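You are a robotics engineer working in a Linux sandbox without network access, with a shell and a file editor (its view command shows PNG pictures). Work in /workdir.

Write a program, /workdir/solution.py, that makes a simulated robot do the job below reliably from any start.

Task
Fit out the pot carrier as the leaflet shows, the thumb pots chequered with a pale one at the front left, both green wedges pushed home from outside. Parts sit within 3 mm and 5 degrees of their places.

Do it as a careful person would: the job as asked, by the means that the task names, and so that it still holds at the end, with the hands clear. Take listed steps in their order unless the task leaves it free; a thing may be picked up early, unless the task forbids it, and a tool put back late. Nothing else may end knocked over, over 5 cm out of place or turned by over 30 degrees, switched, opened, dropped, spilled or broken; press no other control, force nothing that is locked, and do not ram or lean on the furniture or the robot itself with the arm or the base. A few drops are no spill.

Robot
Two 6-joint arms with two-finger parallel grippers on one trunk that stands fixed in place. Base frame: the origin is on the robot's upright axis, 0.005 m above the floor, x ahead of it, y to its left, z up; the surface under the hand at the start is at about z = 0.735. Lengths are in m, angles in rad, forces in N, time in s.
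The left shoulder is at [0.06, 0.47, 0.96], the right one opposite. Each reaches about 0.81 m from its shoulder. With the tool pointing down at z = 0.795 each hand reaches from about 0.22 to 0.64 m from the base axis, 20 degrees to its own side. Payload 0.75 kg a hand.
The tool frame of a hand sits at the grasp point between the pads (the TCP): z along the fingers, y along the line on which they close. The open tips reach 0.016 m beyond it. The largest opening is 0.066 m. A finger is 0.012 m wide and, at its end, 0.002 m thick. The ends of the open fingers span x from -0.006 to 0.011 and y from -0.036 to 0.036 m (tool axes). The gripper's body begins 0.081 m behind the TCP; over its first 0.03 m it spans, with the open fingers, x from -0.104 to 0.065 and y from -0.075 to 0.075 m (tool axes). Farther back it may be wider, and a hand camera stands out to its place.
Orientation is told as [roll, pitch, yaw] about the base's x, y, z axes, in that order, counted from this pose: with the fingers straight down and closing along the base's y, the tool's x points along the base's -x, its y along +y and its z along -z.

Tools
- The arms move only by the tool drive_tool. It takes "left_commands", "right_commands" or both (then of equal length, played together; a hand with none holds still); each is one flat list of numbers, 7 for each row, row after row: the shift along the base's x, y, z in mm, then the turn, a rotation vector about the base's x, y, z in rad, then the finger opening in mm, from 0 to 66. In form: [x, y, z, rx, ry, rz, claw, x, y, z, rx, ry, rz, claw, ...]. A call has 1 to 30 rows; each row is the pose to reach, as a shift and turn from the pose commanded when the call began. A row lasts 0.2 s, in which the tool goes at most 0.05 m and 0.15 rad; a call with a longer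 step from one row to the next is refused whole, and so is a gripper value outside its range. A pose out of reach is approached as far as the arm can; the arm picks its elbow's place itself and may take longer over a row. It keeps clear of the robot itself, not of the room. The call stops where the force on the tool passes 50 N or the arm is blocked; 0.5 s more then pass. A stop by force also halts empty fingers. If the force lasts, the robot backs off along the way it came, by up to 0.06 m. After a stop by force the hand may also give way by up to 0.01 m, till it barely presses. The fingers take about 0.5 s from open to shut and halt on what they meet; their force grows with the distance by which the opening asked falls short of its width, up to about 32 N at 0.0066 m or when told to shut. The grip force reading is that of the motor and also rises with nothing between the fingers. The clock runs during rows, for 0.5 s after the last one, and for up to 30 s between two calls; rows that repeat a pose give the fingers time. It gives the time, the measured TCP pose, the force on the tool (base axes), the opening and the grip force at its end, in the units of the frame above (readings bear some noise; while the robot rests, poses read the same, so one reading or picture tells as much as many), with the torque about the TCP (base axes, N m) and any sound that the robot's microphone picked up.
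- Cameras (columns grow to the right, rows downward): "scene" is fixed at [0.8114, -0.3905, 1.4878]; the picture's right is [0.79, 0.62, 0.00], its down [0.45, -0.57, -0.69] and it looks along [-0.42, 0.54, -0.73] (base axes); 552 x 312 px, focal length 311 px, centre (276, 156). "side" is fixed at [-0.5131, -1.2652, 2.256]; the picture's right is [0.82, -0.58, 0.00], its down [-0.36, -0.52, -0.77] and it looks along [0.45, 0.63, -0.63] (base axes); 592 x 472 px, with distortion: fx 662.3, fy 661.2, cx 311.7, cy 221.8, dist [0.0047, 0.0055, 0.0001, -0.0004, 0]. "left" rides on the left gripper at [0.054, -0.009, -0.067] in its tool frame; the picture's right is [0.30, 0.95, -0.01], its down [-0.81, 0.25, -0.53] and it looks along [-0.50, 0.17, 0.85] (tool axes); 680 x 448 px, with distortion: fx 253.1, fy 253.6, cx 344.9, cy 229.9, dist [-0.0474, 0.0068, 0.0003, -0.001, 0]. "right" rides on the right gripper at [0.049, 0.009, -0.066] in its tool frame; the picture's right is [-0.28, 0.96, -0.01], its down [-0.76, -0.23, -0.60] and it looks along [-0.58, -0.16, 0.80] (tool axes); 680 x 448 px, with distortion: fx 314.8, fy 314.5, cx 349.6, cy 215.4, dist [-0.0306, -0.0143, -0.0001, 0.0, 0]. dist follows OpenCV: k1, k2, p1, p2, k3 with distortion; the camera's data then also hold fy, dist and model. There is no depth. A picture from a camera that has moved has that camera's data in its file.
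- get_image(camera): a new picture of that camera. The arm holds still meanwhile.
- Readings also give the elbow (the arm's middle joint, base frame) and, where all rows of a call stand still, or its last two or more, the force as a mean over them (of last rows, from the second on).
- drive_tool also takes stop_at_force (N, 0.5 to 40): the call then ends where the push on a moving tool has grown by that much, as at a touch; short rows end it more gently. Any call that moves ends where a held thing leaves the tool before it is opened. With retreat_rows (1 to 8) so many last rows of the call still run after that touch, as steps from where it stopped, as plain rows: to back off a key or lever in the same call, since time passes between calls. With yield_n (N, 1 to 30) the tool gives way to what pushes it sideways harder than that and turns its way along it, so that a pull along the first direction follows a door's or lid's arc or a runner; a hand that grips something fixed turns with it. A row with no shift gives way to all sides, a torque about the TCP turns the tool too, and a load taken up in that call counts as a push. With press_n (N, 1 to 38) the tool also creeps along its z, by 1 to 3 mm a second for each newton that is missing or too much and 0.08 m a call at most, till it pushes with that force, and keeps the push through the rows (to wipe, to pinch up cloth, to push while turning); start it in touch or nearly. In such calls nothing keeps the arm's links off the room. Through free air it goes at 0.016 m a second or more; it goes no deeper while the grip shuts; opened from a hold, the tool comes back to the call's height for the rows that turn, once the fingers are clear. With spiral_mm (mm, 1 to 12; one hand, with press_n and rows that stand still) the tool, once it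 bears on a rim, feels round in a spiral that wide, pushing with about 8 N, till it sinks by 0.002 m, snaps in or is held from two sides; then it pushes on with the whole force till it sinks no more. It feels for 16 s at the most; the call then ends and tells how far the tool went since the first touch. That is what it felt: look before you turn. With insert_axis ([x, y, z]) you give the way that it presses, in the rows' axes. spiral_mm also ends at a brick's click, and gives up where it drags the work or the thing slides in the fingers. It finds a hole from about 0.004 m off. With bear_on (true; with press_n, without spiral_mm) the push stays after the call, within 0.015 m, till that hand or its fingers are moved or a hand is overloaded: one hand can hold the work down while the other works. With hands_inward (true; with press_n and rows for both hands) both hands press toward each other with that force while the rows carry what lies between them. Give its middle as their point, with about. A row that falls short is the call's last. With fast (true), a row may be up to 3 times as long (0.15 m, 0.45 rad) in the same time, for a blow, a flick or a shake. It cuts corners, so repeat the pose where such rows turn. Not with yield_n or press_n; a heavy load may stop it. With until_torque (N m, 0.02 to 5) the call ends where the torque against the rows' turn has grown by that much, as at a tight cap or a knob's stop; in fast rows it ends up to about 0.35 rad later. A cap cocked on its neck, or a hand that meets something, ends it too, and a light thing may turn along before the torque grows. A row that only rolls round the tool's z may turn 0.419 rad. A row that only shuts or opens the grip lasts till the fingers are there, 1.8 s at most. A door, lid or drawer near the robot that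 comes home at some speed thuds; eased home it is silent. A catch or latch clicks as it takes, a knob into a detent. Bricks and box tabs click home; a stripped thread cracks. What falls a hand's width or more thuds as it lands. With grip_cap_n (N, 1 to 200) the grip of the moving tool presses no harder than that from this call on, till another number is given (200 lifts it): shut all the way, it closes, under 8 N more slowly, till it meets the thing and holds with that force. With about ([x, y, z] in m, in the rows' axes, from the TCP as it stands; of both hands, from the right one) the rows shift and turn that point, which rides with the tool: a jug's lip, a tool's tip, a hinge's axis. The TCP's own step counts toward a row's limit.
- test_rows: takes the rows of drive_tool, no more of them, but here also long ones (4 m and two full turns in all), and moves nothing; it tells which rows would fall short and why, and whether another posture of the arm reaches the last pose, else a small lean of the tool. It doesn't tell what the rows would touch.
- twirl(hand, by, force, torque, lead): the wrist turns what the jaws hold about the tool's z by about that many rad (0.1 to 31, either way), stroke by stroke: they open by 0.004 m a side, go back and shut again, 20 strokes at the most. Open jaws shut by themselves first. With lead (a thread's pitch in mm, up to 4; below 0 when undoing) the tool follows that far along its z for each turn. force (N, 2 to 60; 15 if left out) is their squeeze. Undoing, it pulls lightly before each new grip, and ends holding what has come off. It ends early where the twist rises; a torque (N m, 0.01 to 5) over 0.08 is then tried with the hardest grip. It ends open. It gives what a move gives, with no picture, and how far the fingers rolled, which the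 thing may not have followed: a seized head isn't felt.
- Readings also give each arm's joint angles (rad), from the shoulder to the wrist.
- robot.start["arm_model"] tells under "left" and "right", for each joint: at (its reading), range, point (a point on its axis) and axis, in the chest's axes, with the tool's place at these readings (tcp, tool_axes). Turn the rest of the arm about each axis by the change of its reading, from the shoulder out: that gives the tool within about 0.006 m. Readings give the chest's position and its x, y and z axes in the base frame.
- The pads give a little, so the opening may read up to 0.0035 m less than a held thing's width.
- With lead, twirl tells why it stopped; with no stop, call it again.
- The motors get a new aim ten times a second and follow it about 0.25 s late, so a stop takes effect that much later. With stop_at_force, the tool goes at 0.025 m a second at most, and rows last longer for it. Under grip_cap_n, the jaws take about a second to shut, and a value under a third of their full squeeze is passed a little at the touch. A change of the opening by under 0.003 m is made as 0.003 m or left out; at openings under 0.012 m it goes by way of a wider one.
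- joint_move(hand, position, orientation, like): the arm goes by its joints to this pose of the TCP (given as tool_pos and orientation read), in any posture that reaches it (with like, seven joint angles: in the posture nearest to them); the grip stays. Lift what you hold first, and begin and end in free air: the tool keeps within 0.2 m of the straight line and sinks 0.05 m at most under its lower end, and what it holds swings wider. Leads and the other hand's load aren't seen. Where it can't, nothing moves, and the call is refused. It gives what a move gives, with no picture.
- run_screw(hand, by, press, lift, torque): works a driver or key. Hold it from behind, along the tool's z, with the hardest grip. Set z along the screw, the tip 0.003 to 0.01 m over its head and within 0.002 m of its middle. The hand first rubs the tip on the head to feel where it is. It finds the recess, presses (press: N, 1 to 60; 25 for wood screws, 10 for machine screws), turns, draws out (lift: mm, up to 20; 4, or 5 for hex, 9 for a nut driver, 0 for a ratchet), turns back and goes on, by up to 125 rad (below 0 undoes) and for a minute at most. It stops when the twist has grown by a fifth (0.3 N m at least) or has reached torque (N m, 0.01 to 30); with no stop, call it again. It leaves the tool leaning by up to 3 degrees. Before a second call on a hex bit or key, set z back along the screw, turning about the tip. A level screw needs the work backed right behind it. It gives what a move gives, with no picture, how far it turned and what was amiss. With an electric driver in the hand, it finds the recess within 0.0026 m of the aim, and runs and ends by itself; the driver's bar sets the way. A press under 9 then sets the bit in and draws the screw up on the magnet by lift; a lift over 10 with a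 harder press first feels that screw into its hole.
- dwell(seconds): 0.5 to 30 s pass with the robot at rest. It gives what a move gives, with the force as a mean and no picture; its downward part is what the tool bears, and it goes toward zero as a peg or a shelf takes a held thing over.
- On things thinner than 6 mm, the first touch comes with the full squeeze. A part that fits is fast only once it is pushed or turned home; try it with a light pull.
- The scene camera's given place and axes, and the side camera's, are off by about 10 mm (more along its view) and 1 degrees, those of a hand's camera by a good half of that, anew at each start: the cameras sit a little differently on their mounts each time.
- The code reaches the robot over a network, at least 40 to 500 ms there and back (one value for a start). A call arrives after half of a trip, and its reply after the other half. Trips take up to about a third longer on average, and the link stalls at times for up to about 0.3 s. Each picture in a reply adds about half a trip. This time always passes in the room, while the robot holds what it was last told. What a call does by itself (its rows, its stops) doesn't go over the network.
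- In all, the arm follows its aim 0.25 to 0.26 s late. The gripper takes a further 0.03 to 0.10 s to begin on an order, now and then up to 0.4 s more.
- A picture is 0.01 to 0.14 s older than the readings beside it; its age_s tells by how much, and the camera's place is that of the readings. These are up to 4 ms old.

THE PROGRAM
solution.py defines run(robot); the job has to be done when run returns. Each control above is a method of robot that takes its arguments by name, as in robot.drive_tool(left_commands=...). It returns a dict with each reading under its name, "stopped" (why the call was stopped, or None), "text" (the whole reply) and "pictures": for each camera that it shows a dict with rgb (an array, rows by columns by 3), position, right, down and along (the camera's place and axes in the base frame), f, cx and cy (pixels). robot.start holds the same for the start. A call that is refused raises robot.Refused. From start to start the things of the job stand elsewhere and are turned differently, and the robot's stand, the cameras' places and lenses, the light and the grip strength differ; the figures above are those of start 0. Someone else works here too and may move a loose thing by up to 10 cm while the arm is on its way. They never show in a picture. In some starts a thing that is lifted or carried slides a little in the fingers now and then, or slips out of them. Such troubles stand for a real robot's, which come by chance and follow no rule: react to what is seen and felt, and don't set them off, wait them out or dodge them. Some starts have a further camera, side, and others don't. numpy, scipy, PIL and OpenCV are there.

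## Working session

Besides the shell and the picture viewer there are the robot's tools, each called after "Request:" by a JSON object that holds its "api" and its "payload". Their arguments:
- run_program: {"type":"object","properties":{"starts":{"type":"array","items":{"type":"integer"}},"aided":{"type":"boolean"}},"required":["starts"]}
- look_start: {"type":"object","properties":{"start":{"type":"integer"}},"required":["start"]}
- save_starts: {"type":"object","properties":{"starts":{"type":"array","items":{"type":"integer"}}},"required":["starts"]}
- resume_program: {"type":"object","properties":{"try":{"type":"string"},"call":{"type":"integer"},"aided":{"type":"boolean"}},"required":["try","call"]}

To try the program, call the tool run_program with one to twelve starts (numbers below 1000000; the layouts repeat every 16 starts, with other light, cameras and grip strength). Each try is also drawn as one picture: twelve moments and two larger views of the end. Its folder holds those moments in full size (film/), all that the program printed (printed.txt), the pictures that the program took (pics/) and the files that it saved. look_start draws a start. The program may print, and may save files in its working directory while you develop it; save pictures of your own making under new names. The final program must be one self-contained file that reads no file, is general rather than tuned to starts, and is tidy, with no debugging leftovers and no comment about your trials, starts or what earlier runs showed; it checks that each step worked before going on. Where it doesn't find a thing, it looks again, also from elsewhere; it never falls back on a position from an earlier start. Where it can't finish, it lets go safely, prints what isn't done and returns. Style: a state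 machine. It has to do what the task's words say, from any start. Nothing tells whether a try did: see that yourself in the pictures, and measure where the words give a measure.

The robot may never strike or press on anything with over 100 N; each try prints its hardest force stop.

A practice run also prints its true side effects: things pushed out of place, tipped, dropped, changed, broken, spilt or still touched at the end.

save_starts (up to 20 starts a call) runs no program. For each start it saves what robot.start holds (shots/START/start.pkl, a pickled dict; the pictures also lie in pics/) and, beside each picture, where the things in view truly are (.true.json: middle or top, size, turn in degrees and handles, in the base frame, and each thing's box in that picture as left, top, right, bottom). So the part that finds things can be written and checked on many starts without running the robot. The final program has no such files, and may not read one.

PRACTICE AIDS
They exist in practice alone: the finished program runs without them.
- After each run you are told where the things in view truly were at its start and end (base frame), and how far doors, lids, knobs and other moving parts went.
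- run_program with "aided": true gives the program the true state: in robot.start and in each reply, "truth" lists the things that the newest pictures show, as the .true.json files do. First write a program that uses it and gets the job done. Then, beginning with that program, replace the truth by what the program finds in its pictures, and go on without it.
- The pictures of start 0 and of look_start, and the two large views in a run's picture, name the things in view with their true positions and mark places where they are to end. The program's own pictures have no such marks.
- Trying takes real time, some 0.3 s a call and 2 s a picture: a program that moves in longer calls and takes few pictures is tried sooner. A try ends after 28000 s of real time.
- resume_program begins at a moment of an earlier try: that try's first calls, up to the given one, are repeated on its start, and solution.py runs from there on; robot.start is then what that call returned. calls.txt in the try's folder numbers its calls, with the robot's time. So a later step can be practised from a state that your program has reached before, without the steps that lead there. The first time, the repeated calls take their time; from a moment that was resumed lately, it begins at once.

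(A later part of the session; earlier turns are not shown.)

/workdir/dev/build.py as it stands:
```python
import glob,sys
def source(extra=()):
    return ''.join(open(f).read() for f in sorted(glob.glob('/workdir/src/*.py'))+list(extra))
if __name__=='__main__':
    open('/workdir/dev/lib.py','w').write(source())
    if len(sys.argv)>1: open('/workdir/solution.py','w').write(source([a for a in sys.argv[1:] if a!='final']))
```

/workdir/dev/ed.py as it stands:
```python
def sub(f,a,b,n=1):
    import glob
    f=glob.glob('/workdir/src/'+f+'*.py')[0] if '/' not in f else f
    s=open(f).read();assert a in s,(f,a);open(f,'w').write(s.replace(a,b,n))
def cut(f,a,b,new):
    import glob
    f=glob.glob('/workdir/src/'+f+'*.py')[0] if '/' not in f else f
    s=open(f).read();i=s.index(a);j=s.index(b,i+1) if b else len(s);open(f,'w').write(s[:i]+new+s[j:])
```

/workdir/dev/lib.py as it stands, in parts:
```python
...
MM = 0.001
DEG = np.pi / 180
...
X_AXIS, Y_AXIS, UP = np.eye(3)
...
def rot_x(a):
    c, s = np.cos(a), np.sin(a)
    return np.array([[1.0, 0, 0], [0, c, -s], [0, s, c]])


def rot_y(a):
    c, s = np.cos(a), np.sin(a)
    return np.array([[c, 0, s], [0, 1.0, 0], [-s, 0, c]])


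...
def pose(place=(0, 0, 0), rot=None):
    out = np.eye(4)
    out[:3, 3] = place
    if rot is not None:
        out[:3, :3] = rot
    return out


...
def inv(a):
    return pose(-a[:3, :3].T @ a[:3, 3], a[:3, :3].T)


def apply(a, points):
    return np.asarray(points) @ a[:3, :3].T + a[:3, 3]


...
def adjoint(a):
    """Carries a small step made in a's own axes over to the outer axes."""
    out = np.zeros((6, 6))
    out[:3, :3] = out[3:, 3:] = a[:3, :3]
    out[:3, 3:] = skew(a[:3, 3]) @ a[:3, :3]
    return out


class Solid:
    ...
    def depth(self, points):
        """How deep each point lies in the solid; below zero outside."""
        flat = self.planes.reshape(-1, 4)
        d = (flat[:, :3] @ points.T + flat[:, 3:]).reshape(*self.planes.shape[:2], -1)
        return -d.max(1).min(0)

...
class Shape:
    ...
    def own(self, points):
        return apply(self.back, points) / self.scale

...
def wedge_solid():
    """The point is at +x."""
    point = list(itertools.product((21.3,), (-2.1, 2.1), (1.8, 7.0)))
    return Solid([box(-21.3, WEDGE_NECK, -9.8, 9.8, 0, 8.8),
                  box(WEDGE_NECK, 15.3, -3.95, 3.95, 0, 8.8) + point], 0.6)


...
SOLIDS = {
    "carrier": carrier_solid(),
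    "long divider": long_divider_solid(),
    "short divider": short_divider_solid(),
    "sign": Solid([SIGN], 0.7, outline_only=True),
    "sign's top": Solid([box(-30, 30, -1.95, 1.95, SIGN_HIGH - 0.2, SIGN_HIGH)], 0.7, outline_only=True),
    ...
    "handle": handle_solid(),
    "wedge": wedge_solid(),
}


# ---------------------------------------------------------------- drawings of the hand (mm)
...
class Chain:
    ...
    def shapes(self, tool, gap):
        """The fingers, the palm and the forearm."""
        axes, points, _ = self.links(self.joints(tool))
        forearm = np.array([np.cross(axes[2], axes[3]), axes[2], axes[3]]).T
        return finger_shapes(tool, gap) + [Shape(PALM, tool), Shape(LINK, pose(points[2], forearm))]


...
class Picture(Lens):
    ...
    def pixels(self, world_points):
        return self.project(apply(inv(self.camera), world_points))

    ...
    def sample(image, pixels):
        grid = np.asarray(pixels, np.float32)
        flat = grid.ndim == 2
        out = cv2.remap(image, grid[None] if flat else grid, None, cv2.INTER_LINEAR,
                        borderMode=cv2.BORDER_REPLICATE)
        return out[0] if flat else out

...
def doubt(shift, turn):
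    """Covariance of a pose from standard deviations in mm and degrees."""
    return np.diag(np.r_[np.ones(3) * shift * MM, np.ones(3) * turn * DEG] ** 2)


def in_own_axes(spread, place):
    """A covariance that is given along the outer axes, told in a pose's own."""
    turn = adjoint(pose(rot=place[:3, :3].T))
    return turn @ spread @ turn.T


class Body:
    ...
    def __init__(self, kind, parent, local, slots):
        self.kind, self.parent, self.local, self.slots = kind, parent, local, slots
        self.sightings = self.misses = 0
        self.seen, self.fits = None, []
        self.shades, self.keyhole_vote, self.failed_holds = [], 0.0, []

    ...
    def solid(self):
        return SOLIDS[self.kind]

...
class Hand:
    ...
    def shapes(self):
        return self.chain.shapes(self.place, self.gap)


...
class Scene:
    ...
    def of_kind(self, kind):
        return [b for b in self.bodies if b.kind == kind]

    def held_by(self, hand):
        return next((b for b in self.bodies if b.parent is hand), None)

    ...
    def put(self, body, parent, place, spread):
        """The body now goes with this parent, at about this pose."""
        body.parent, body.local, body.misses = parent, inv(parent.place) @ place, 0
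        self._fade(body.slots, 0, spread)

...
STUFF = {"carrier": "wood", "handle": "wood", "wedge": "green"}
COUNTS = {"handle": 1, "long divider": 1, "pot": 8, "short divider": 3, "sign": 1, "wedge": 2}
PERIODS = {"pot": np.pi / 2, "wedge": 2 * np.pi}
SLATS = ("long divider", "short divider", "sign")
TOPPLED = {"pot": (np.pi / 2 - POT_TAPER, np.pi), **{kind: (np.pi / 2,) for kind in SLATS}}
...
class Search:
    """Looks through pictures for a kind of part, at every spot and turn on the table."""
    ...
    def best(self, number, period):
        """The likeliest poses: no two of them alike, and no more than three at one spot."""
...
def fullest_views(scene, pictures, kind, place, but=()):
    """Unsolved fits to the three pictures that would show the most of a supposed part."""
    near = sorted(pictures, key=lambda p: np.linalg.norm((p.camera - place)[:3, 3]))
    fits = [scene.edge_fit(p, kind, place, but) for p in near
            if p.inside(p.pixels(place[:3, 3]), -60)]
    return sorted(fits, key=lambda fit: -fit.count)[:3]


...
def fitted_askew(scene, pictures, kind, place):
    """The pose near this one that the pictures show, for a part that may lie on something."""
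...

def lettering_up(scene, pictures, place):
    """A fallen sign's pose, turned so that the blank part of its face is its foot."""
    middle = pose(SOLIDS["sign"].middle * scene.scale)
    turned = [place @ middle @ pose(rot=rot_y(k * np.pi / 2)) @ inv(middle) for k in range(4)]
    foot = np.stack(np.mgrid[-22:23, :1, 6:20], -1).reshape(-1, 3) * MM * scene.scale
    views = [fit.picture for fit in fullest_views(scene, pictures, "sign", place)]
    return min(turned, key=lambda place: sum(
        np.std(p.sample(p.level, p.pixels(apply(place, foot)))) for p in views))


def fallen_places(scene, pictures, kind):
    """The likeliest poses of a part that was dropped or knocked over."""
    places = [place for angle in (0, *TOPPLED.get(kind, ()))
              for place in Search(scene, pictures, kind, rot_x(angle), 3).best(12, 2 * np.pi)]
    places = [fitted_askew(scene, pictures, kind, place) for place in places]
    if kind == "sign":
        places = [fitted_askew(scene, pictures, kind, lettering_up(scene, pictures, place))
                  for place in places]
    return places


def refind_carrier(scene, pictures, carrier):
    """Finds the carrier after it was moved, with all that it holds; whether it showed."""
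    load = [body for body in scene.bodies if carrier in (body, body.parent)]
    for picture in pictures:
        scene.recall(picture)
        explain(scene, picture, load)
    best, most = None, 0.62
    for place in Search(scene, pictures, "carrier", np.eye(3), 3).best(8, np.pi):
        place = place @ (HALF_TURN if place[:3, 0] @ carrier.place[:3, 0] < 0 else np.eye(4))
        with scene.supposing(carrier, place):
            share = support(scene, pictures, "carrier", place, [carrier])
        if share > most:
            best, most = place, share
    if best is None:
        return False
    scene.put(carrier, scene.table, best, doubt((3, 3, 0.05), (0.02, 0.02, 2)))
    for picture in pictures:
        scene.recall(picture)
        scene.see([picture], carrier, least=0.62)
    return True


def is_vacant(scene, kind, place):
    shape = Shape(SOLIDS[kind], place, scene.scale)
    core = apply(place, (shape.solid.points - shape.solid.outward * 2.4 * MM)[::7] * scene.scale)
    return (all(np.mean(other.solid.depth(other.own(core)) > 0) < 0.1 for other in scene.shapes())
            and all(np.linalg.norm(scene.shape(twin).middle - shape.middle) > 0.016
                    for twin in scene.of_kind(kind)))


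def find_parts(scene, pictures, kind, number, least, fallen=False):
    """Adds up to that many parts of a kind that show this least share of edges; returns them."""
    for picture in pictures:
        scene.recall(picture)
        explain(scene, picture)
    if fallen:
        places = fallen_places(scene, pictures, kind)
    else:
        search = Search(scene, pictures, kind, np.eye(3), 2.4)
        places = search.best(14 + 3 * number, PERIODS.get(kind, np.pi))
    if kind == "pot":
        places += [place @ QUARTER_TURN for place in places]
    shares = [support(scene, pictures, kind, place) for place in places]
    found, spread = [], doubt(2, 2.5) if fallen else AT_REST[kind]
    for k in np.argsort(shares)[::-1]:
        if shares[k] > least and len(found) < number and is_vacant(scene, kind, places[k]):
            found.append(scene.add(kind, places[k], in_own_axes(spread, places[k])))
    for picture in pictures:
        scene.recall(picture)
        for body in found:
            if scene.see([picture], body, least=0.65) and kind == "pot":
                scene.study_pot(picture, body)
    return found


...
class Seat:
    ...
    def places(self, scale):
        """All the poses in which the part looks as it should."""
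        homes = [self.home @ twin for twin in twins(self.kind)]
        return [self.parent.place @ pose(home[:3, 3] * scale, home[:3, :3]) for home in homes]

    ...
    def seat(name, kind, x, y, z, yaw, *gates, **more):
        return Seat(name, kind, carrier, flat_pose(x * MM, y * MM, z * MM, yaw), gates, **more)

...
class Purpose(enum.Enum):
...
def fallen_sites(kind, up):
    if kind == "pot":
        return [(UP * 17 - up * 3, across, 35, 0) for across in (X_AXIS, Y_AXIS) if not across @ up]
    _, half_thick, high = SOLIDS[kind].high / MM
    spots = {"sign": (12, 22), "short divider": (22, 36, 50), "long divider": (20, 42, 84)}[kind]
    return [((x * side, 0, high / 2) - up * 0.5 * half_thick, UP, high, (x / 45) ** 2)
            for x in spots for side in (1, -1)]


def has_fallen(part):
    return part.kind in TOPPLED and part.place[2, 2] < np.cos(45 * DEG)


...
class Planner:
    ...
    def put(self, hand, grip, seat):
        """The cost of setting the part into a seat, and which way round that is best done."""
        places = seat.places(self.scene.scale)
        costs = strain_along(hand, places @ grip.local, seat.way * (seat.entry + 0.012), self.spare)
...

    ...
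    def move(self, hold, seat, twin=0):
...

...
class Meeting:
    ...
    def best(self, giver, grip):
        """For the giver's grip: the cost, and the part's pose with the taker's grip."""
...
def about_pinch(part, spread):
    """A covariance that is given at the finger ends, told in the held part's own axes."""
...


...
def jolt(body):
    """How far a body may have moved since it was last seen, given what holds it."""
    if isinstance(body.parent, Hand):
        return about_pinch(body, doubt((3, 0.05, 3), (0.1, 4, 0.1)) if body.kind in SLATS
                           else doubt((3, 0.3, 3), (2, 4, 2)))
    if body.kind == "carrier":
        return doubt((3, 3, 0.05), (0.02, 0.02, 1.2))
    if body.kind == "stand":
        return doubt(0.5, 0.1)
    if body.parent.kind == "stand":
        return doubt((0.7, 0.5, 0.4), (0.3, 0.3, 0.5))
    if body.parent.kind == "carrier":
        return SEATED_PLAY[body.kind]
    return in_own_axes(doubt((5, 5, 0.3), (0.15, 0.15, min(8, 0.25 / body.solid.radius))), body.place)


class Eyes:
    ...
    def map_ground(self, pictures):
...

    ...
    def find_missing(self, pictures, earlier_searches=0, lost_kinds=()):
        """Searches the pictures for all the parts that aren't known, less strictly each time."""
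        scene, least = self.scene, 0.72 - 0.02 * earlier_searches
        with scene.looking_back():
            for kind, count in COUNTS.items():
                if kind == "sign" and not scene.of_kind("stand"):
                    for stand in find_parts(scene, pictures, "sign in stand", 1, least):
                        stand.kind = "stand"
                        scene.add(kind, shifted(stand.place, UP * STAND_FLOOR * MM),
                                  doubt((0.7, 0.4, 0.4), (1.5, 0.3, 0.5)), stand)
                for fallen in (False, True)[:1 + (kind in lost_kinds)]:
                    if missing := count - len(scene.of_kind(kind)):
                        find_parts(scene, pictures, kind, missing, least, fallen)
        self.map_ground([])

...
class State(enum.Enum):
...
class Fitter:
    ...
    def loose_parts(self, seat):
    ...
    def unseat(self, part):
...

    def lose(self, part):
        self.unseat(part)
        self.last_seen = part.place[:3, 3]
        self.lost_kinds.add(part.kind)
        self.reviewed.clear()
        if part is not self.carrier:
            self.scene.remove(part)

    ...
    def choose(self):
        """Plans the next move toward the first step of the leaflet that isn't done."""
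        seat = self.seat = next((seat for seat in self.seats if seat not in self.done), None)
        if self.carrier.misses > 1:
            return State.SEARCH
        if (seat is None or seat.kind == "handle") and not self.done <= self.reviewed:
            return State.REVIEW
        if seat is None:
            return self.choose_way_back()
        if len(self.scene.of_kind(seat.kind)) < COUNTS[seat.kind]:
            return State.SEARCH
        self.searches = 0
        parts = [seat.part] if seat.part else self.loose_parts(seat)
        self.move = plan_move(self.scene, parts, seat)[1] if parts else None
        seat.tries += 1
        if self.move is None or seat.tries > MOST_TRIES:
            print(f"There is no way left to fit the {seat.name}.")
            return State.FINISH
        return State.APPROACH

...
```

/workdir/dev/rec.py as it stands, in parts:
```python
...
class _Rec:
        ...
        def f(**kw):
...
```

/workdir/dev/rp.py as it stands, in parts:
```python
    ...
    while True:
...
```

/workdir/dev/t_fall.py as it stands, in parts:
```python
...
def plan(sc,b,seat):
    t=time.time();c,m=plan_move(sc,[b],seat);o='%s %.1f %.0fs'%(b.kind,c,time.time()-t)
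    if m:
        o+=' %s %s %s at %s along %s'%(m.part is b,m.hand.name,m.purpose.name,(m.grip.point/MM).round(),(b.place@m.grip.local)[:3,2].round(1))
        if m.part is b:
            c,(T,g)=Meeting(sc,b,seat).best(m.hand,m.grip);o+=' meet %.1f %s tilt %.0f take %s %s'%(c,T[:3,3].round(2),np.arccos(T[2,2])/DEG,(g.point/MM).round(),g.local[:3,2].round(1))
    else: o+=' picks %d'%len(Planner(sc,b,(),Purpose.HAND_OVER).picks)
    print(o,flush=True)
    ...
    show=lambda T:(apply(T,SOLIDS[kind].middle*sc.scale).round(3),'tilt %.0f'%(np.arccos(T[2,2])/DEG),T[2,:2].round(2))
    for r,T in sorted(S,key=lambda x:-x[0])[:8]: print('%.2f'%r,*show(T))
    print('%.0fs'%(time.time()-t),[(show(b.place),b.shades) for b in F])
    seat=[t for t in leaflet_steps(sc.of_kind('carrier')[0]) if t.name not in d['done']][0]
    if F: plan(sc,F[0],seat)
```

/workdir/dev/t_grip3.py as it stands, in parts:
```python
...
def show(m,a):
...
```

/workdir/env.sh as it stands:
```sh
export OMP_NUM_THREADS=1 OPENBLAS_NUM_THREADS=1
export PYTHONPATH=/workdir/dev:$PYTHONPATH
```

View /workdir/v/a.png

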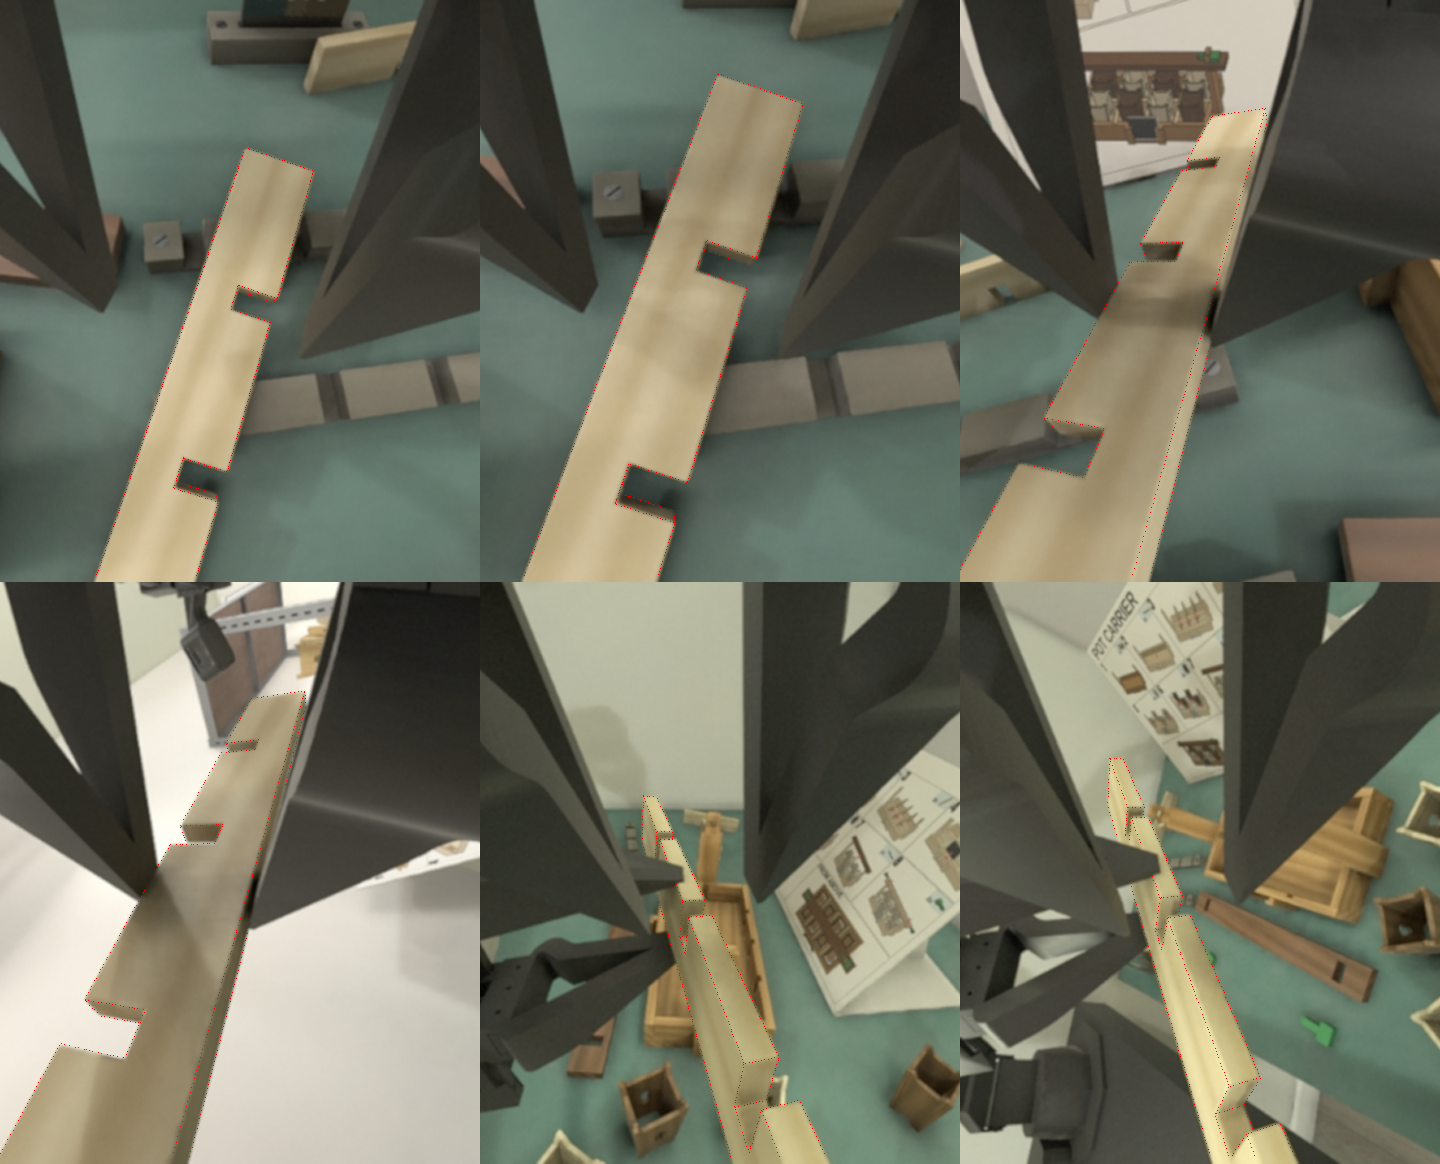

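```bash
cd /workdir && . env.sh && python3 - <<'E'
import sys; sys.path.insert(0,'dev')
from ed import *
sub('d_','        self.seen, self.fits = None, []','        self.seen, self.fits, self.askew = None, [], False')
sub('h_','''    if isinstance(body.parent, Hand):
        return about_pinch(''','''    if body.askew:
        half, to_middle = (body.solid.high - body.solid.low) / 2, adjoint(pose(body.solid.middle))
        levers = np.sqrt(half @ half - half ** 2)
        return to_middle @ doubt(3, 3 * MM / levers / DEG) @ to_middle.T
    if isinstance(body.parent, Hand):
        return about_pinch(''')
sub('e_se','''in_own_axes(spread, places[k])))
''','''in_own_axes(spread, places[k])))
            found[-1].askew = fallen
''')
sub('i_','''        self.unseat(part)
        scene.put(part, hand, squared''','''        self.unseat(part)
        part.askew = move.purpose is Purpose.HAND_OVER
        scene.put(part, hand, squared''')
E
sed -n '/NOTE drop sign/,/NOTE skip/p' runs/020_start66/trace.txt | grep -v "cpu [0-9]*$" | cut -c1-130 | grep -v "look [lr] $" | head -32; echo; sed -n '/NOTE drop sign/,/NOTE skip/p' runs/020_start71/trace.txt | grep -v "[A-Z] cpu [0-9]*$"| cut -c1-130 | head -20; for s in 65 67; do sed -n '/NOTE drop sign/,/NOTE skip/p' runs/020_start$s/trace.txt | tail -4| cut -c1-100; done
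```

```text
248 NOTE drop sign [0.295 0.51  0.872]
250 TROUBLE dropped
251 TROUBLE the sign is not in the fingers
280   look r po!67/31
282   look r si!48/181 tool[34.8 28.1 -168.2 | -1.7 -0.0 -0.3]
284   look r si65/240 tool[57.9 29.7 -71.5 | 11.3 -19.6 4.5]
286   look r si59/330 tool[9.8 -4.4 -29.0 | -0.4 1.5 0.4]
288   look r si61/332 tool[3.7 0.0 -25.3 | -0.1 0.3 0.2]
290   look r si!33/335 tool[0.6 0.8 -1.7 | 0.0 0.3 -0.0]
290 TROUBLE the sign has moved
293   look r si!45/166 tool[27.2 25.3 -168.5 | -0.1 -0.1 0.4]
295   look r si62/273 tool[1.2 16.1 -86.1 | 10.4 -13.2 -35.5]
297    moved si [18.   3.2  0.2] [ 0.   0.3 -0.1]
297   look r si73/318 tool[-10.4 1.5 -25.9 | 0.1 -0.1 0.2]
297 TROUBLE the sign has moved
300    moved si [-22.   -5.2   0.2] [-0.1  1.1  0.1]
300   look r si73/158 tool[116.4 24.7 -122.0 | 0.1 -3.3 1.9]
302   look r si77/165 tool[91.0 19.9 -138.1 | 1.6 -5.6 -0.6]
304    moved si [0.5 2.9 1.7] [-0.1 -0.7  0.2]
304   look r si80/384 tool[19.2 -2.2 -24.1 | 0.7 -0.3 -0.7]
306   look r si75/331 tool[15.3 -0.9 -18.2 | 0.0 -0.9 0.4]
308    moved si [ 0.3  3.8 -0.4] [0.3 0.1 0.6]
308   look r si77/334 tool[-0.9 2.6 6.8 | -0.2 -0.3 0.1]
310   look r si77/334 tool[-0.1 1.1 2.9 | 0.1 -0.2 -0.2]
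313   look r si75/291 [509.9 310.6 14.8 | 76.4 -25.5 -28.6] in[0.4 -0.2 -2.9 | 0.1 0.1 -0.1] gap 52.4
316   look r si68/284 [-324.0 -65.5 161.6 | 27.4 11.4 70.2] in[0.5 -0.2 -2.8 | 0.1 -0.6 -0.1] gap 52.4
319   look l sil44/154,r69/286 [-324.1 -65.2 161.2 | 27.3 11.4 70.1]
321   look l si!45/140 tool[-9.4 7.2 -21.9 | -0.4 0.7 -0.4]
321 TROUBLE the sign has moved
324    moved ca [ 1.3  1.6 -3.2] [ 0.  -0.3 -0.3]
324   look r ca82/60 si68/287 [-327.4 -66.9 202.1 | 27.1 11.6 70.4] in[0.5 -0.2 -2.7 | 0.1 -0.8 -0.1] gap 52.4 car 472.9 218.3 -11
326    moved si [-1.1 -0.  -0.2] [ 0.1  0.1 -4. ]

212 NOTE drop sign [0.372 0.417 0.934]
214 TROUBLE dropped
214 TROUBLE the sign is not in the fingers
216   look l sh!23/235 sh!30/276
218   look l sh!15/194 sh!42/125
220   look l sh!1/150 sh!29/188
222   look l sh!43/210 sh!22/225
222 PICK sign -> sign left at [0.454 0.468 0.74 ] x 0 tilt 0 slack 0 open 30 cpu 66
224   look l si82/224 tool[0.7 -3.4 -144.0 | 0.9 -0.9 1.3]
226   look l si60/348 tool[0.0 -4.5 -29.6 | 0.2 -1.6 -0.3]
228   look l si!44/352 tool[-0.3 -1.1 -23.6 | 0.2 -0.2 -0.0]
228 TROUBLE the sign has moved
229 PICK sign -> sign left at [0.454 0.47  0.739] x 0 tilt 0 slack 0 open 30 cpu 67
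231    moved si [-1.3  0.1  0.1] [-0.   0.1  1.3]
231   look l si82/240 tool[-7.1 2.8 -144.4 | 0.8 -1.8 1.3]
233   look l si64/352 tool[-0.8 -1.0 -35.4 | 0.7 -1.6 -0.2]
235   look l si!36/364 tool[-1.0 1.4 0.3 | 0.0 -0.4 -0.1]
235 TROUBLE the sign has moved
236 PICK sign -> sign left at [0.454 0.472 0.738] x 0 tilt 20 slack 0 open 30 cpu 68
238   look l si78/210 tool[-46.0 -4.2 -142.6 | 0.6 -1.5 -0.3]
279   look l 
281   look l 
281 CHOOSE cpu 73
281 NOTE skip sign
243   look l 
245   look l ha!48/170
245 CHOOSE cpu 98
245 NOTE skip sign
```

```bash
cd /workdir/dev && . ../env.sh && python3 ov.py 20 66 255,304 0.75 2 && cp ../v/a.png ../v/b1.png && python3 ov.py 20 71 218,224 0.75 2 && cp ../v/a.png ../v/b2.png && python3 ov.py 20 65 277 0.75 1 && cp ../v/a.png ../v/b3.png && python3 ov.py 20 67 241 0.75 1 && python3 -c "
import cv2,numpy as np
r=lambda n:cv2.imread('../v/%s.png'%n)
cv2.imwrite('../v/a.png',np.vstack([r('b1'),r('b2'),np.hstack([r('b3'),r('a')])]))"
```

```text
(no output)
```

View /workdir/v/a.png

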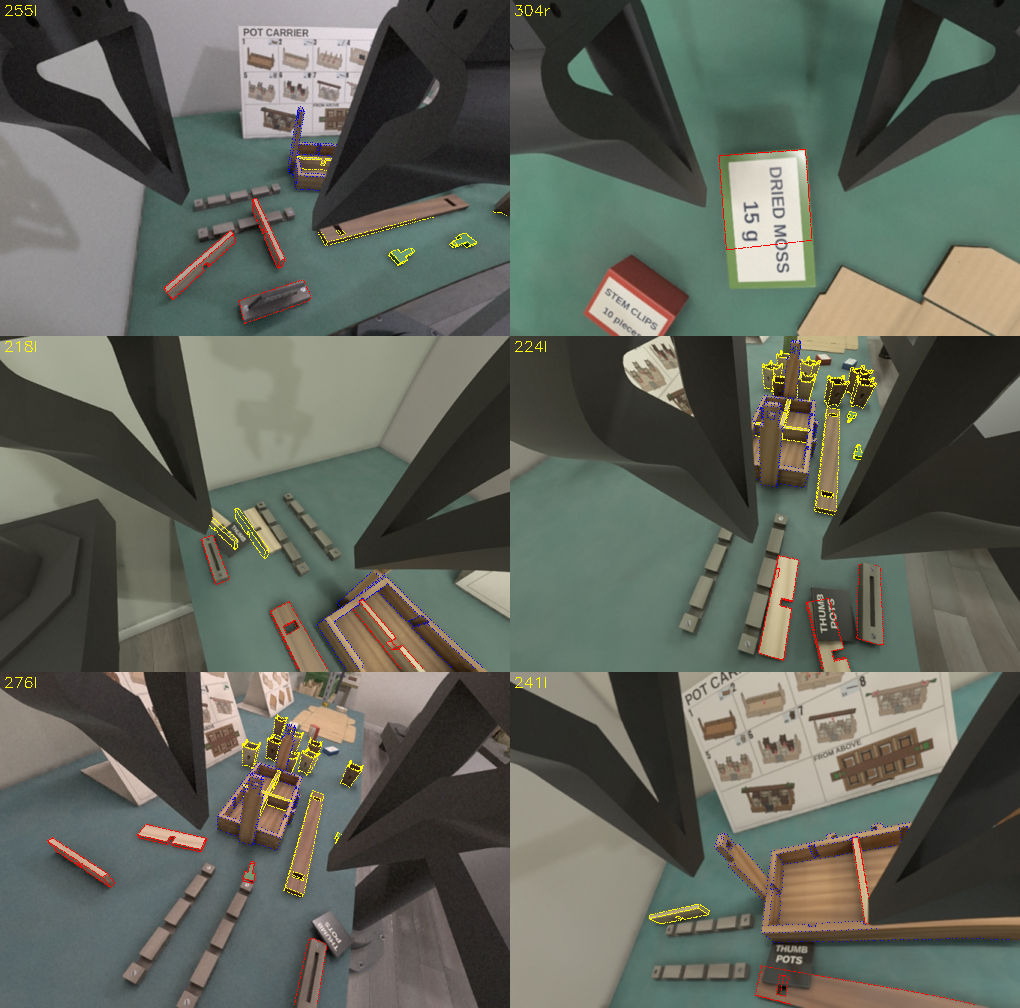

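```bash
cd /workdir && . env.sh && python3 - <<'E'
import sys; sys.path.insert(0,'dev')
from ed import *
cut('e_se','def lettering_up(','def refind_carrier(','''def lettering(views, place):
    """How many times brighter than its face the words on the upper half of a supposed sign are."""
    def level(picture, low, high, percent):
        band = np.stack(np.mgrid[-20:21, :1, low:high], -1).reshape(-1, 3) * MM
        return np.percentile(picture.sample(picture.level, picture.pixels(apply(place, band))), percent)

    return np.mean([level(p, 26, 46, 90) / (1 + max(level(p, 14, 20, 90), level(p, 26, 46, 25)))
                    for p in views] or [0])


def fallen_places(scene, pictures, kind):
    """The likeliest poses of a part that was dropped or knocked over."""
    for angle in (0, *TOPPLED.get(kind, ())):
        for place in Search(scene, pictures, kind, rot_x(angle), 3).best(12, 2 * np.pi):
            place = fitted_askew(scene, pictures, kind, place)
            if kind != "sign":
                yield place
                continue
            views = [fit.picture for fit in fullest_views(scene, pictures, kind, place)]
            middle = pose(SOLIDS[kind].middle * scene.scale)
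            place = max((place @ middle @ pose(rot=rot_y(k * np.pi / 2)) @ inv(middle)
                         for k in range(4)), key=lambda turned: lettering(views, turned))
            if lettering(views, place) > 1.25:
                yield fitted_askew(scene, pictures, kind, place)


''')
sub('e_se','places = fallen_places(scene, pictures, kind)','places = list(fallen_places(scene, pictures, kind))')
sub('e_se','''    return (all(np.mean(other.solid.depth(other.own(core)) > 0) < 0.1 for other in scene.shapes())''','''    others = scene.shapes(scene.of_kind("stand") if kind == "sign" else ())
    return (all(np.mean(other.solid.depth(other.own(core)) > 0) < 0.1 for other in others)''')
cut('h_','''                for fallen in (False, True)''','''        self.map_ground([])''','''                elif kind != "sign" and scene.missing(kind):
                    find_parts(scene, pictures, kind, scene.missing(kind), least)
            for kind in COUNTS:
                if kind in lost_kinds and scene.missing(kind):
                    find_parts(scene, pictures, kind, scene.missing(kind), least, fallen=True)
''')
sub('h_','for kind, count in COUNTS.items():','for kind in COUNTS:')
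sub('d_','''    def held_by(self, hand):''','''    def missing(self, kind):
        return COUNTS[kind] - len(self.of_kind(kind))

    def held_by(self, hand):''')
sub('e_se','''COUNTS = {"handle": 1, "long divider": 1, "pot": 8, "short divider": 3, "sign": 1, "wedge": 2}
''','')
sub('b_','''    "wedge": wedge_solid(),
}
''','''    "wedge": wedge_solid(),
}
COUNTS = {"handle": 1, "long divider": 1, "pot": 8, "short divider": 3, "sign": 1, "wedge": 2}
''')
sub('i_','if len(self.scene.of_kind(seat.kind)) < COUNTS[seat.kind]:','if self.scene.missing(seat.kind):')
s=open('dev/t_fall.py').read()
s=s.replace("[:8]: print('%.2f'%r,*show(T))","[:3]: print('%.2f'%r,*show(T),kind=='sign' and round(lettering([f.picture for f in fullest_views(sc,P,kind,T,F)],T),2))").replace("[(show(b.place),b.shades) for b in F]","[show(b.place) for b in F]").replace("if t.name not in d['done']]","if t.name not in d['done'] and t.kind==kind]")
open('dev/t_fall.py','w').write(s)
E
python3 dev/build.py; cd dev; ls ../runs/020_start6[5-7]/scene02[3-8]* ../runs/020_start71/scene02[12]* | sed 's/.*start//' | tr '\n' ' '; (python3 t_fall.py 20 66 251 259 sign; python3 t_fall.py 20 66 259 280 sign;  python3 t_fall.py 20 71 214 222 sign) > /tmp/o1 2>&1 & (python3 t_fall.py 20 65 272 281 sign; python3 t_fall.py 20 67 237 245 sign; python3 t_fall.py 20 72 215 223 sign) > /tmp/o2 2>&1; wait; cat /tmp/o1 /tmp/o2
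```

```text
65/scene0258.pkl 65/scene0272.pkl 65/scene0281.pkl 66/scene0232.pkl 66/scene0250.pkl 66/scene0251.pkl 66/scene0259.pkl 66/scene0280.pkl 67/scene0237.pkl 67/scene0245.pkl 67/scene0258.pkl 67/scene0259.pkl 67/scene0268.pkl 71/scene0214.pkl 71/scene0222.pkl 71/scene0228.pkl 71/scene0229.pkl 0.87 [0.291 0.515 0.782] tilt 14 [-0.24  0.08] 1.42
0.51 [0.465 0.48  0.748] tilt 105 [-0.14  0.95] 1.23
0.48 [0.455 0.446 0.747] tilt 87 [-0.33  0.94] 1.23
2s [(array([0.29 , 0.514, 0.782]), 'tilt 16', array([-0.24,  0.13]))]
Traceback (most recent call last):
  File "/workdir/dev/t_fall.py", line 37, in <module>
    if F: plan(sc,F[0],seat)
          ~~~~^^^^^^^^^^^^^^
  File "/workdir/dev/t_fall.py", line 24, in plan
    c,(T,g)=Meeting(sc,b,seat).best(m.hand,m.grip);o+=' meet %.1f %s tilt %.0f take %s %s'%(c,T[:3,3].round(2),np.arccos(T[2,2])/DEG,(g.point/MM).round(),g.local[:3,2].round(1))
      ^^^^^
TypeError: cannot unpack non-iterable NoneType object
0.80 [ 0.447 -0.35   0.768] tilt 101 [-0.01  0.98] 0.97
0.79 [ 0.446 -0.349  0.768] tilt 101 [-0.01  0.98] 0.97
0.68 [ 0.348 -0.297  0.753] tilt 69 [-0.38  0.85] 1.15
4s [(array([ 0.448, -0.35 ,  0.765]), 'tilt 102', array([-0.02,  0.98]))]
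sign 1.6 6s True right HAND_OVER at [22.  4. 27.] along [-0.3  0.1 -1. ] meet 0.6 [ 0.33 -0.08  1.  ] tilt 59 take [-14.   0.  47.] [ 0.2  0.  -1. ]
0.83 [0.38  0.469 0.753] tilt 77 [0.05 0.97] 1.87
0.76 [0.367 0.467 0.75 ] tilt 77 [0.06 0.97] 2.22
0.75 [0.368 0.466 0.75 ] tilt 76 [0.13 0.96] 2.45
3s [(array([0.38 , 0.469, 0.754]), 'tilt 77', array([0.05, 0.97]))]
sign inf 4s picks 0
0.84 [0.37  0.409 0.745] tilt 71 [0.04 0.94] 1.88
0.83 [0.369 0.408 0.743] tilt 71 [0.05 0.94] 1.95
0.53 [0.369 0.408 0.734] tilt 111 [-0.02  0.94] 1.85
2s [(array([0.369, 0.408, 0.744]), 'tilt 69', array([-0.  ,  0.93]))]
sign inf 4s picks 0
0.89 [0.424 0.326 0.747] tilt 110 [0.02 0.94] 2.25
0.87 [0.422 0.326 0.746] tilt 106 [-0.04  0.96] 2.35
0.78 [0.479 0.318 0.729] tilt 88 [0.39 0.92] 1.52
4s [(array([0.424, 0.326, 0.746]), 'tilt 110', array([0.02, 0.94]))]
sign inf 3s picks 0
0.88 [0.403 0.52  0.758] tilt 90 [0.04 1.  ] 2.06
0.87 [0.403 0.52  0.758] tilt 90 [0.05 1.  ] 2.06
0.86 [0.403 0.52  0.758] tilt 90 [0.07 1.  ] 2.05
3s [(array([0.404, 0.52 , 0.757]), 'tilt 90', array([0.07, 1.  ]))]
sign 2.6 4s True left HAND_OVER at [21.  3. 27.] along [-0.1  0.  -1. ] meet 4.5 [ 0.3  -0.03  0.92] tilt 32 take [-14.   0.  49.] [ 0.6  0.  -0.8]
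```

```bash
cd /workdir && . env.sh && python3 - <<'E'
import sys; sys.path.insert(0,'dev')
from ed import *
cut('e_se','def fallen_places(','def refind_carrier(','''def lettering_up(scene, pictures, place):
    """The pose of a supposed sign, turned so that its lettering is at its top; None without any."""
    views = [fit.picture for fit in fullest_views(scene, pictures, "sign", place)]
    middle = pose(SOLIDS["sign"].middle * scene.scale)
    turned = [place @ middle @ pose(rot=rot_y(k * np.pi / 2)) @ inv(middle) for k in range(4)]
    place = fitted_askew(scene, pictures, "sign", max(turned, key=lambda way: lettering(views, way)))
    return place if lettering(views, place) > 1.25 else None


def fallen_places(scene, pictures, kind):
    """The likeliest poses of a part that was dropped or knocked over."""
    places = [fitted_askew(scene, pictures, kind, place) for angle in (0, *TOPPLED.get(kind, ()))
              for place in Search(scene, pictures, kind, rot_x(angle), 3).best(12, 2 * np.pi)]
    if kind == "sign":
        places = [lettering_up(scene, pictures, place) for place in places]
    return [place for place in places if place is not None]


''')
sub('e_se','places = list(fallen_places(scene, pictures, kind))','places = fallen_places(scene, pictures, kind)')
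cut('g_','    return [((x * side, 0, high / 2)','def has_fallen','''    sites = [((x * side, 0, high / 2), UP, high, (x / 45) ** 2) for x in spots for side in (1, -1)]
    if kind == "sign":
        sites += [((0, 0, z), X_AXIS, 2 * half_long, 2) for z in (8, 20, 32, 46)]
    return [(foot - up * 0.5 * half_thick, *how) for foot, *how in sites]


''')
sub('g_','_, half_thick, high =','half_long, half_thick, high =')
s=open('dev/t_fall.py').read()
s=s.replace("if m.part is b:","if m.purpose is Purpose.HAND_OVER:").replace("[:3]: print('%.2f'%r","[:1]: print('%.2f'%r")
open('dev/t_fall.py','w').write(s)
E
python3 dev/build.py; cd dev; (python3 t_fall.py 20 66 251 259 sign; python3 t_fall.py 20 66 259 280 sign;  python3 t_fall.py 20 71 214 222 sign) > /tmp/o1 2>&1 & (python3 t_fall.py 20 65 272 281 sign; python3 t_fall.py 20 67 237 245 sign) > /tmp/o2 2>&1; wait; cat /tmp/o1 /tmp/o2; cd ..; sed -n '/^537 NOTE drop/,$p' runs/020_start66/trace.txt | grep -v "cpu [0-9]*$" | cut -c1-100 | grep -v "look [lr] $" | head -12; sed -n '/NOTE drop handle/,$p' runs/020_start71/trace.txt | grep -v "cpu [0-9]*$" | cut -c1-100 | grep -v "look [lr] $" | head; cd dev;  python3 ov.py 20 66 543,546 0.75 2 && cp ../v/a.png ../v/b1.png && python3 ov.py 20 71 558,560 0.75 2 && python3 -c "
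import cv2,numpy as np
r=lambda n:cv2.imread('../v/%s.png'%n)
cv2.imwrite('../v/a.png',np.vstack([r('b1'),r('a')]))"
```

```text
0.87 [0.291 0.515 0.782] tilt 14 [-0.24  0.08] 1.42
3s [(array([0.29 , 0.514, 0.782]), 'tilt 16', array([-0.24,  0.13]))]
sign 0.3 1s True left CARRY at [ 0.  0. 48.] along [ 0.2  0.5 -0.8]
5s []
0.83 [0.38  0.469 0.753] tilt 77 [0.05 0.97] 1.87
4s [(array([0.38 , 0.469, 0.754]), 'tilt 77', array([0.05, 0.97]))]
sign 7.8 5s True left HAND_OVER at [ 0.  4. 43.] along [ 0.   0.1 -1. ] meet 8.0 [0.36 0.02 0.94] tilt 52 take [ 0.  0. 44.] [ 0.  0. -1.]
0.84 [0.37  0.409 0.745] tilt 71 [0.04 0.94] 1.88
3s [(array([0.369, 0.408, 0.744]), 'tilt 69', array([-0.  ,  0.93]))]
sign 9.9 12s True left HAND_OVER at [ 0.  5. 19.] along [-0.1 -0.1 -1. ] meet 13.0 [0.42 0.1  0.93] tilt 59 take [13.  0. 47.] [-0.5  0.  -0.9]
0.89 [0.424 0.326 0.747] tilt 110 [0.02 0.94] 2.25
4s [(array([0.424, 0.326, 0.746]), 'tilt 110', array([0.02, 0.94]))]
sign 8.0 2s True left HAND_OVER at [0. 5. 8.] along [ 0.  0. -1.] meet 8.0 [0.31 0.08 0.98] tilt 48 take [ 0.  0. 47.] [ 0.  0. -1.]
537 NOTE drop pot [ 0.364 -0.019  0.96 ]
539 TROUBLE dropped
539 TROUBLE the pot is not in the fingers
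542    moved po [3.1 4.2 0. ] [ 0.1 -0.  13.9]
542   look r po!22/206
544   look r po!4/375
546   look r po!13/241
548   look r po!12/239
629   look l we!53/61
552 NOTE drop handle [0.416 0.163 0.92 ]
554 TROUBLE dropped
555 TROUBLE the handle is not in the fingers
557   look l ca88/420 po91/295 po95/218 po89/229
559   look l ca86/420 po89/215 po94/219 po88/194
577   look l si!45/81
579   look l si!39/62
584   look r we!19/129 lo!38/86
591   look l si!27/104
599   look l si!37/122
```

View /workdir/v/a.png

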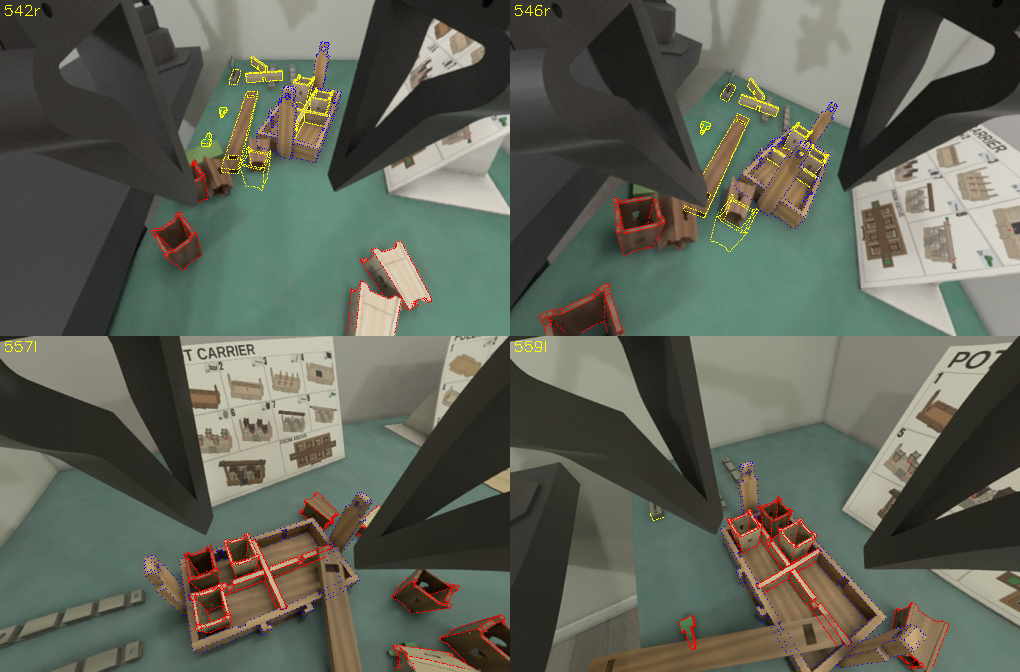

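```bash
cd /workdir && . env.sh && python3 - <<'E'
import sys; sys.path.insert(0,'dev')
from ed import *
sub('e_se','''    places = [fitted_askew(scene, pictures, kind, place) for angle in (0, *TOPPLED.get(kind, ()))
              for place in Search(scene, pictures, kind, rot_x(angle), 3).best(12, 2 * np.pi)]
''','''    slopes = (0, 9 * DEG) if SOLIDS[kind].radius > 0.05 else (0,)
    rests = [rot_y(slope) @ rot_x(roll) for slope in slopes for roll in (0, *TOPPLED.get(kind, ()))]
    places = [fitted_askew(scene, pictures, kind, place) for rest in rests
              for place in Search(scene, pictures, kind, rest, 3).best(10, 2 * np.pi)]
''')
sub('i_','''        if self.scene.missing(seat.kind):
            return State.SEARCH
        self.searches = 0
        parts = [seat.part] if seat.part else self.loose_parts(seat)
''','''        parts = [seat.part] if seat.part else self.loose_parts(seat)
        missing = self.scene.missing(seat.kind)
        if missing and (self.searches < 3 or missing > 2 or not parts):
            return State.SEARCH
        self.searches = 0
''')
E
python3 dev/build.py; cd dev; python3 -c "
from lib import *
print({k:round(s.radius,3) for k,s in SOLIDS.items()})"; python3 t_fall.py 20 71 555 563 handle;  cd ..; sed -n '/^235 HAND_OVER/,/^429/p' runs/020_start72/trace.txt | cut -c1-135 | head -42; grep -B7 -m1 "slid in" runs/020_start72/trace.txt | cut -c1-150
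```

```text
{'carrier': np.float64(0.168), 'long divider': np.float64(0.124), 'short divider': np.float64(0.063), 'sign': np.float64(0.041), "sign's top": np.float64(0.03), 'stand': np.float64(0.05), 'sign in stand': np.float64(0.057), 'pot': np.float64(0.046), 'handle': np.float64(0.169), 'wedge': np.float64(0.024)}
0.67 [ 0.719 -0.011  0.756] tilt 9 [-0.15 -0.02] False
3s []
235 HAND_OVER cpu 67
238   look l si93/300 [-226.9 -40.8 173.9 | 36.0 -6.1 0.5] in[1.0 -0.0 1.2 | -0.2 -2.6 0.4] gap 53.3
241   look r sir95/154,l90/300 [-227.3 -40.4 174.3 | 36.0 -6.0 0.1]
242 GRIP cpu 68
243   look r si85/129 tool[-18.8 -0.5 -18.3 | -0.3 0.7 0.1]
245   look r si95/48 tool[1.4 0.0 0.2 | -0.3 -0.1 0.2]
246 LIFT cpu 68
250   look r  [-226.4 -40.1 174.1 | 36.1 -5.9 -0.1] in[-1.5 0.0 0.2 | 0.0 0.2 -0.0] gap 2.6
250 CARRY cpu 68
252   look r ca92/420 [6.7 1.8 173.6 | -2.2 -8.1 -0.8] in[-1.5 0.0 0.2 | 0.0 0.2 -0.0] gap 2.6 car 473.0 155.1 -103.0
256   look r car90/420,l91/420 sil98/132 [-3.0 1.6 46.1 | -0.0 0.6 0.5] in[-1.1 -0.0 -0.1 | 0.1 0.5 -0.1] gap 2.6 car 473.0 155.1 -103.
256 ENTER cpu 69
263   look r car89/420,l93/420 sil89/137 [0.5 1.3 38.1 | -0.2 -0.4 0.2] in[-0.9 -0.1 -0.5 | 0.2 0.2 -0.2] gap 2.6 car 473.0 155.1 -103.
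268   look r car89/420,l93/420 sil93/135 [-0.2 -0.9 33.5 | -0.2 -0.2 0.1] in[-0.8 -0.1 -0.5 | 0.1 0.1 -0.2] gap 2.6 car 473.0 155.1 -10
271   look r car89/420,l91/420 sil96/134 [-0.0 -1.1 28.8 | -0.2 -0.4 0.3] in[-0.8 -0.1 -0.5 | -0.0 -0.0 -0.2] gap 2.6 car 473.1 155.2 -
274    moved ca [ 1.4 -0.1  0.2] [ 0.  -0.   0.3]
274   look r car91/420,l94/420 sil91/135 [1.6 -0.1 35.8 | 0.0 -0.1 -0.3] in[-0.7 -0.1 -0.5 | -0.0 -0.1 -0.2] gap 2.6 car 472.7 153.9 -1
280   look r car90/420,l94/420 sil91/134 [-1.2 -1.6 34.3 | -0.2 0.0 0.1] in[-0.6 -0.1 -0.5 | -0.0 -0.2 -0.2] gap 2.6 car 472.7 153.9 -1
286   look r car91/420,l94/420 sil85/134 [-1.0 -0.2 32.2 | -0.0 0.3 0.4] in[-0.6 -0.1 -0.5 | -0.1 -0.2 -0.2] gap 2.6 car 472.7 153.9 -1
289   look r car90/420,l93/420 sil96/139 [-0.1 -0.9 29.6 | -0.1 -0.0 0.3] in[-0.6 -0.1 -0.5 | -0.1 -0.2 -0.2] gap 2.6 car 472.7 153.9 -
295   look r car91/420,l93/420 sil91/135 [0.4 -0.8 35.6 | -0.1 0.0 -0.4] in[-0.5 -0.2 -0.5 | -0.1 -0.2 -0.2] gap 2.6 car 472.6 153.8 -1
298   look r car90/420,l93/420 sil96/138 [2.6 -1.7 30.9 | -0.3 -0.7 -0.5] in[-0.5 -0.2 -0.5 | -0.1 -0.3 -0.2] gap 2.6 car 472.6 153.7 -
303   look r car90/420,l93/420 sil94/134 [-0.6 0.1 35.7 | -0.1 0.1 0.5] in[-0.5 -0.2 -0.5 | -0.1 -0.4 -0.1] gap 2.6 car 472.6 153.7 -10
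306   look r car90/420,l93/420 sil93/136 [1.0 -0.8 30.7 | -0.3 -0.4 0.4] in[-0.4 -0.2 -0.5 | -0.2 -0.5 -0.1] gap 2.6 car 472.6 153.7 -1
312   look r car91/420,l92/420 sil91/135 [0.6 -0.2 33.7 | -0.1 -0.1 0.3] in[-0.4 -0.2 -0.5 | -0.2 -0.6 -0.1] gap 2.6 car 472.6 153.7 -1
315   look r car91/420,l93/420 sil93/137 [1.2 -1.3 30.7 | -0.2 -0.4 0.0] in[-0.4 -0.2 -0.5 | -0.2 -0.7 -0.1] gap 2.6 car 472.6 153.7 -1
322   look r car89/420,l93/420 sil92/135 [0.7 -0.0 34.4 | -0.1 -0.2 -0.7] in[-0.4 -0.2 -0.5 | -0.2 -0.8 -0.1] gap 2.6 car 472.6 153.7 -
325   look r car90/420,l93/420 sil92/137 [2.1 -1.4 30.7 | -0.4 -0.6 -0.8] in[-0.4 -0.2 -0.5 | -0.2 -0.8 -0.1] gap 2.6 car 472.6 153.7 -
332   look r car90/420,l93/420 sil88/135 [-1.2 0.4 31.2 | 0.1 0.6 0.3] in[-0.3 -0.2 -0.5 | -0.3 -1.0 -0.1] gap 2.6 car 472.6 153.6 -102
339   look r car90/420,l93/420 sil93/134 [-0.3 -0.6 32.9 | -0.1 0.1 0.2] in[-0.3 -0.2 -0.4 | -0.3 -0.9 -0.1] gap 2.6 car 472.6 153.7 -1
342   look r car90/420,l93/420 sil93/137 [1.3 -1.1 30.7 | -0.1 -0.5 0.2] in[-0.3 -0.3 -0.4 | -0.3 -1.0 -0.1] gap 2.6 car 472.6 153.7 -1
342 TROUBLE the sign won't go in
342 RECOVER cpu 74
346   look r ca93/402 [7.4 -7.0 182.0 | -2.9 -9.9 -1.8] in[-0.3 -0.3 -0.4 | -0.3 -1.0 -0.1] gap 2.6 car 472.6 153.7 -102.8
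346 CARRY cpu 74
348   look r ca93/420 [3.9 -0.6 176.7 | -2.5 -8.8 -1.8] in[-0.3 -0.3 -0.4 | -0.3 -1.0 -0.1] gap 2.6 car 472.6 153.7 -102.8
352   look r car87/420,l90/420 sil97/124 [-2.1 1.9 44.5 | 0.0 0.6 0.3] in[-0.2 -0.3 -0.5 | -0.3 -0.9 -0.1] gap 2.6 car 472.5 153.7 -102
352 ENTER cpu 75
359   look r car89/420,l88/420 sil97/130 [1.0 -0.8 37.8 | -0.0 -0.2 -0.1] in[-0.1 -0.3 -0.6 | -0.3 -0.8 -0.0] gap 2.6 car 472.5 153.7 -
363    moved si [-1.1  0.  -2.2] [ 0.   0.4 -0.1]
363   look r car90/420,l87/420 sil92/127 [-0.8 -0.3 34.5 | -0.1 0.4 -0.0] in[1.8 -0.3 0.6 | -0.3 -0.4 0.0] gap 2.6 car 472.5 153.7 -102
366   look r car91/420,l89/420 sil92/123 [0.5 -1.1 29.3 | -0.1 0.1 -0.2] in[1.2 -0.3 0.1 | -0.2 -0.5 0.0] gap 2.6 car 472.6 153.7 -102.
695 SET_DOWN cpu 139
697   look r po76/420 [1.0 2.2 8.2 | 0.3 -0.4 -0.1] in[-0.4 0.4 -1.4 | 1.4 0.3 0.7] gap 37.7
699    moved po [-0.7 -1.2  4. ] [-1.6  0.9 -0.4]
699   look r po77/420 [2.8 1.3 7.7 | -1.5 0.3 -0.6] in[-0.4 0.5 -5.4 | 2.4 -1.3 1.1] gap 37.2
701   look r po77/420 [-0.5 1.2 7.9 | 0.1 0.1 -0.5] in[-0.4 0.5 -5.4 | 2.4 -1.2 1.2] gap 37.2
703    moved po [ -0.4 -10.5   6.1] [-15.5   0.1  -0.3]
703   look r po82/420 [2.0 -1.4 3.4 | -15.6 -0.1 -0.3] in[1.0 0.4 -9.8 | 2.7 -16.7 1.1] gap 36.7
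703 TROUBLE the pot has slid in the fingers
```

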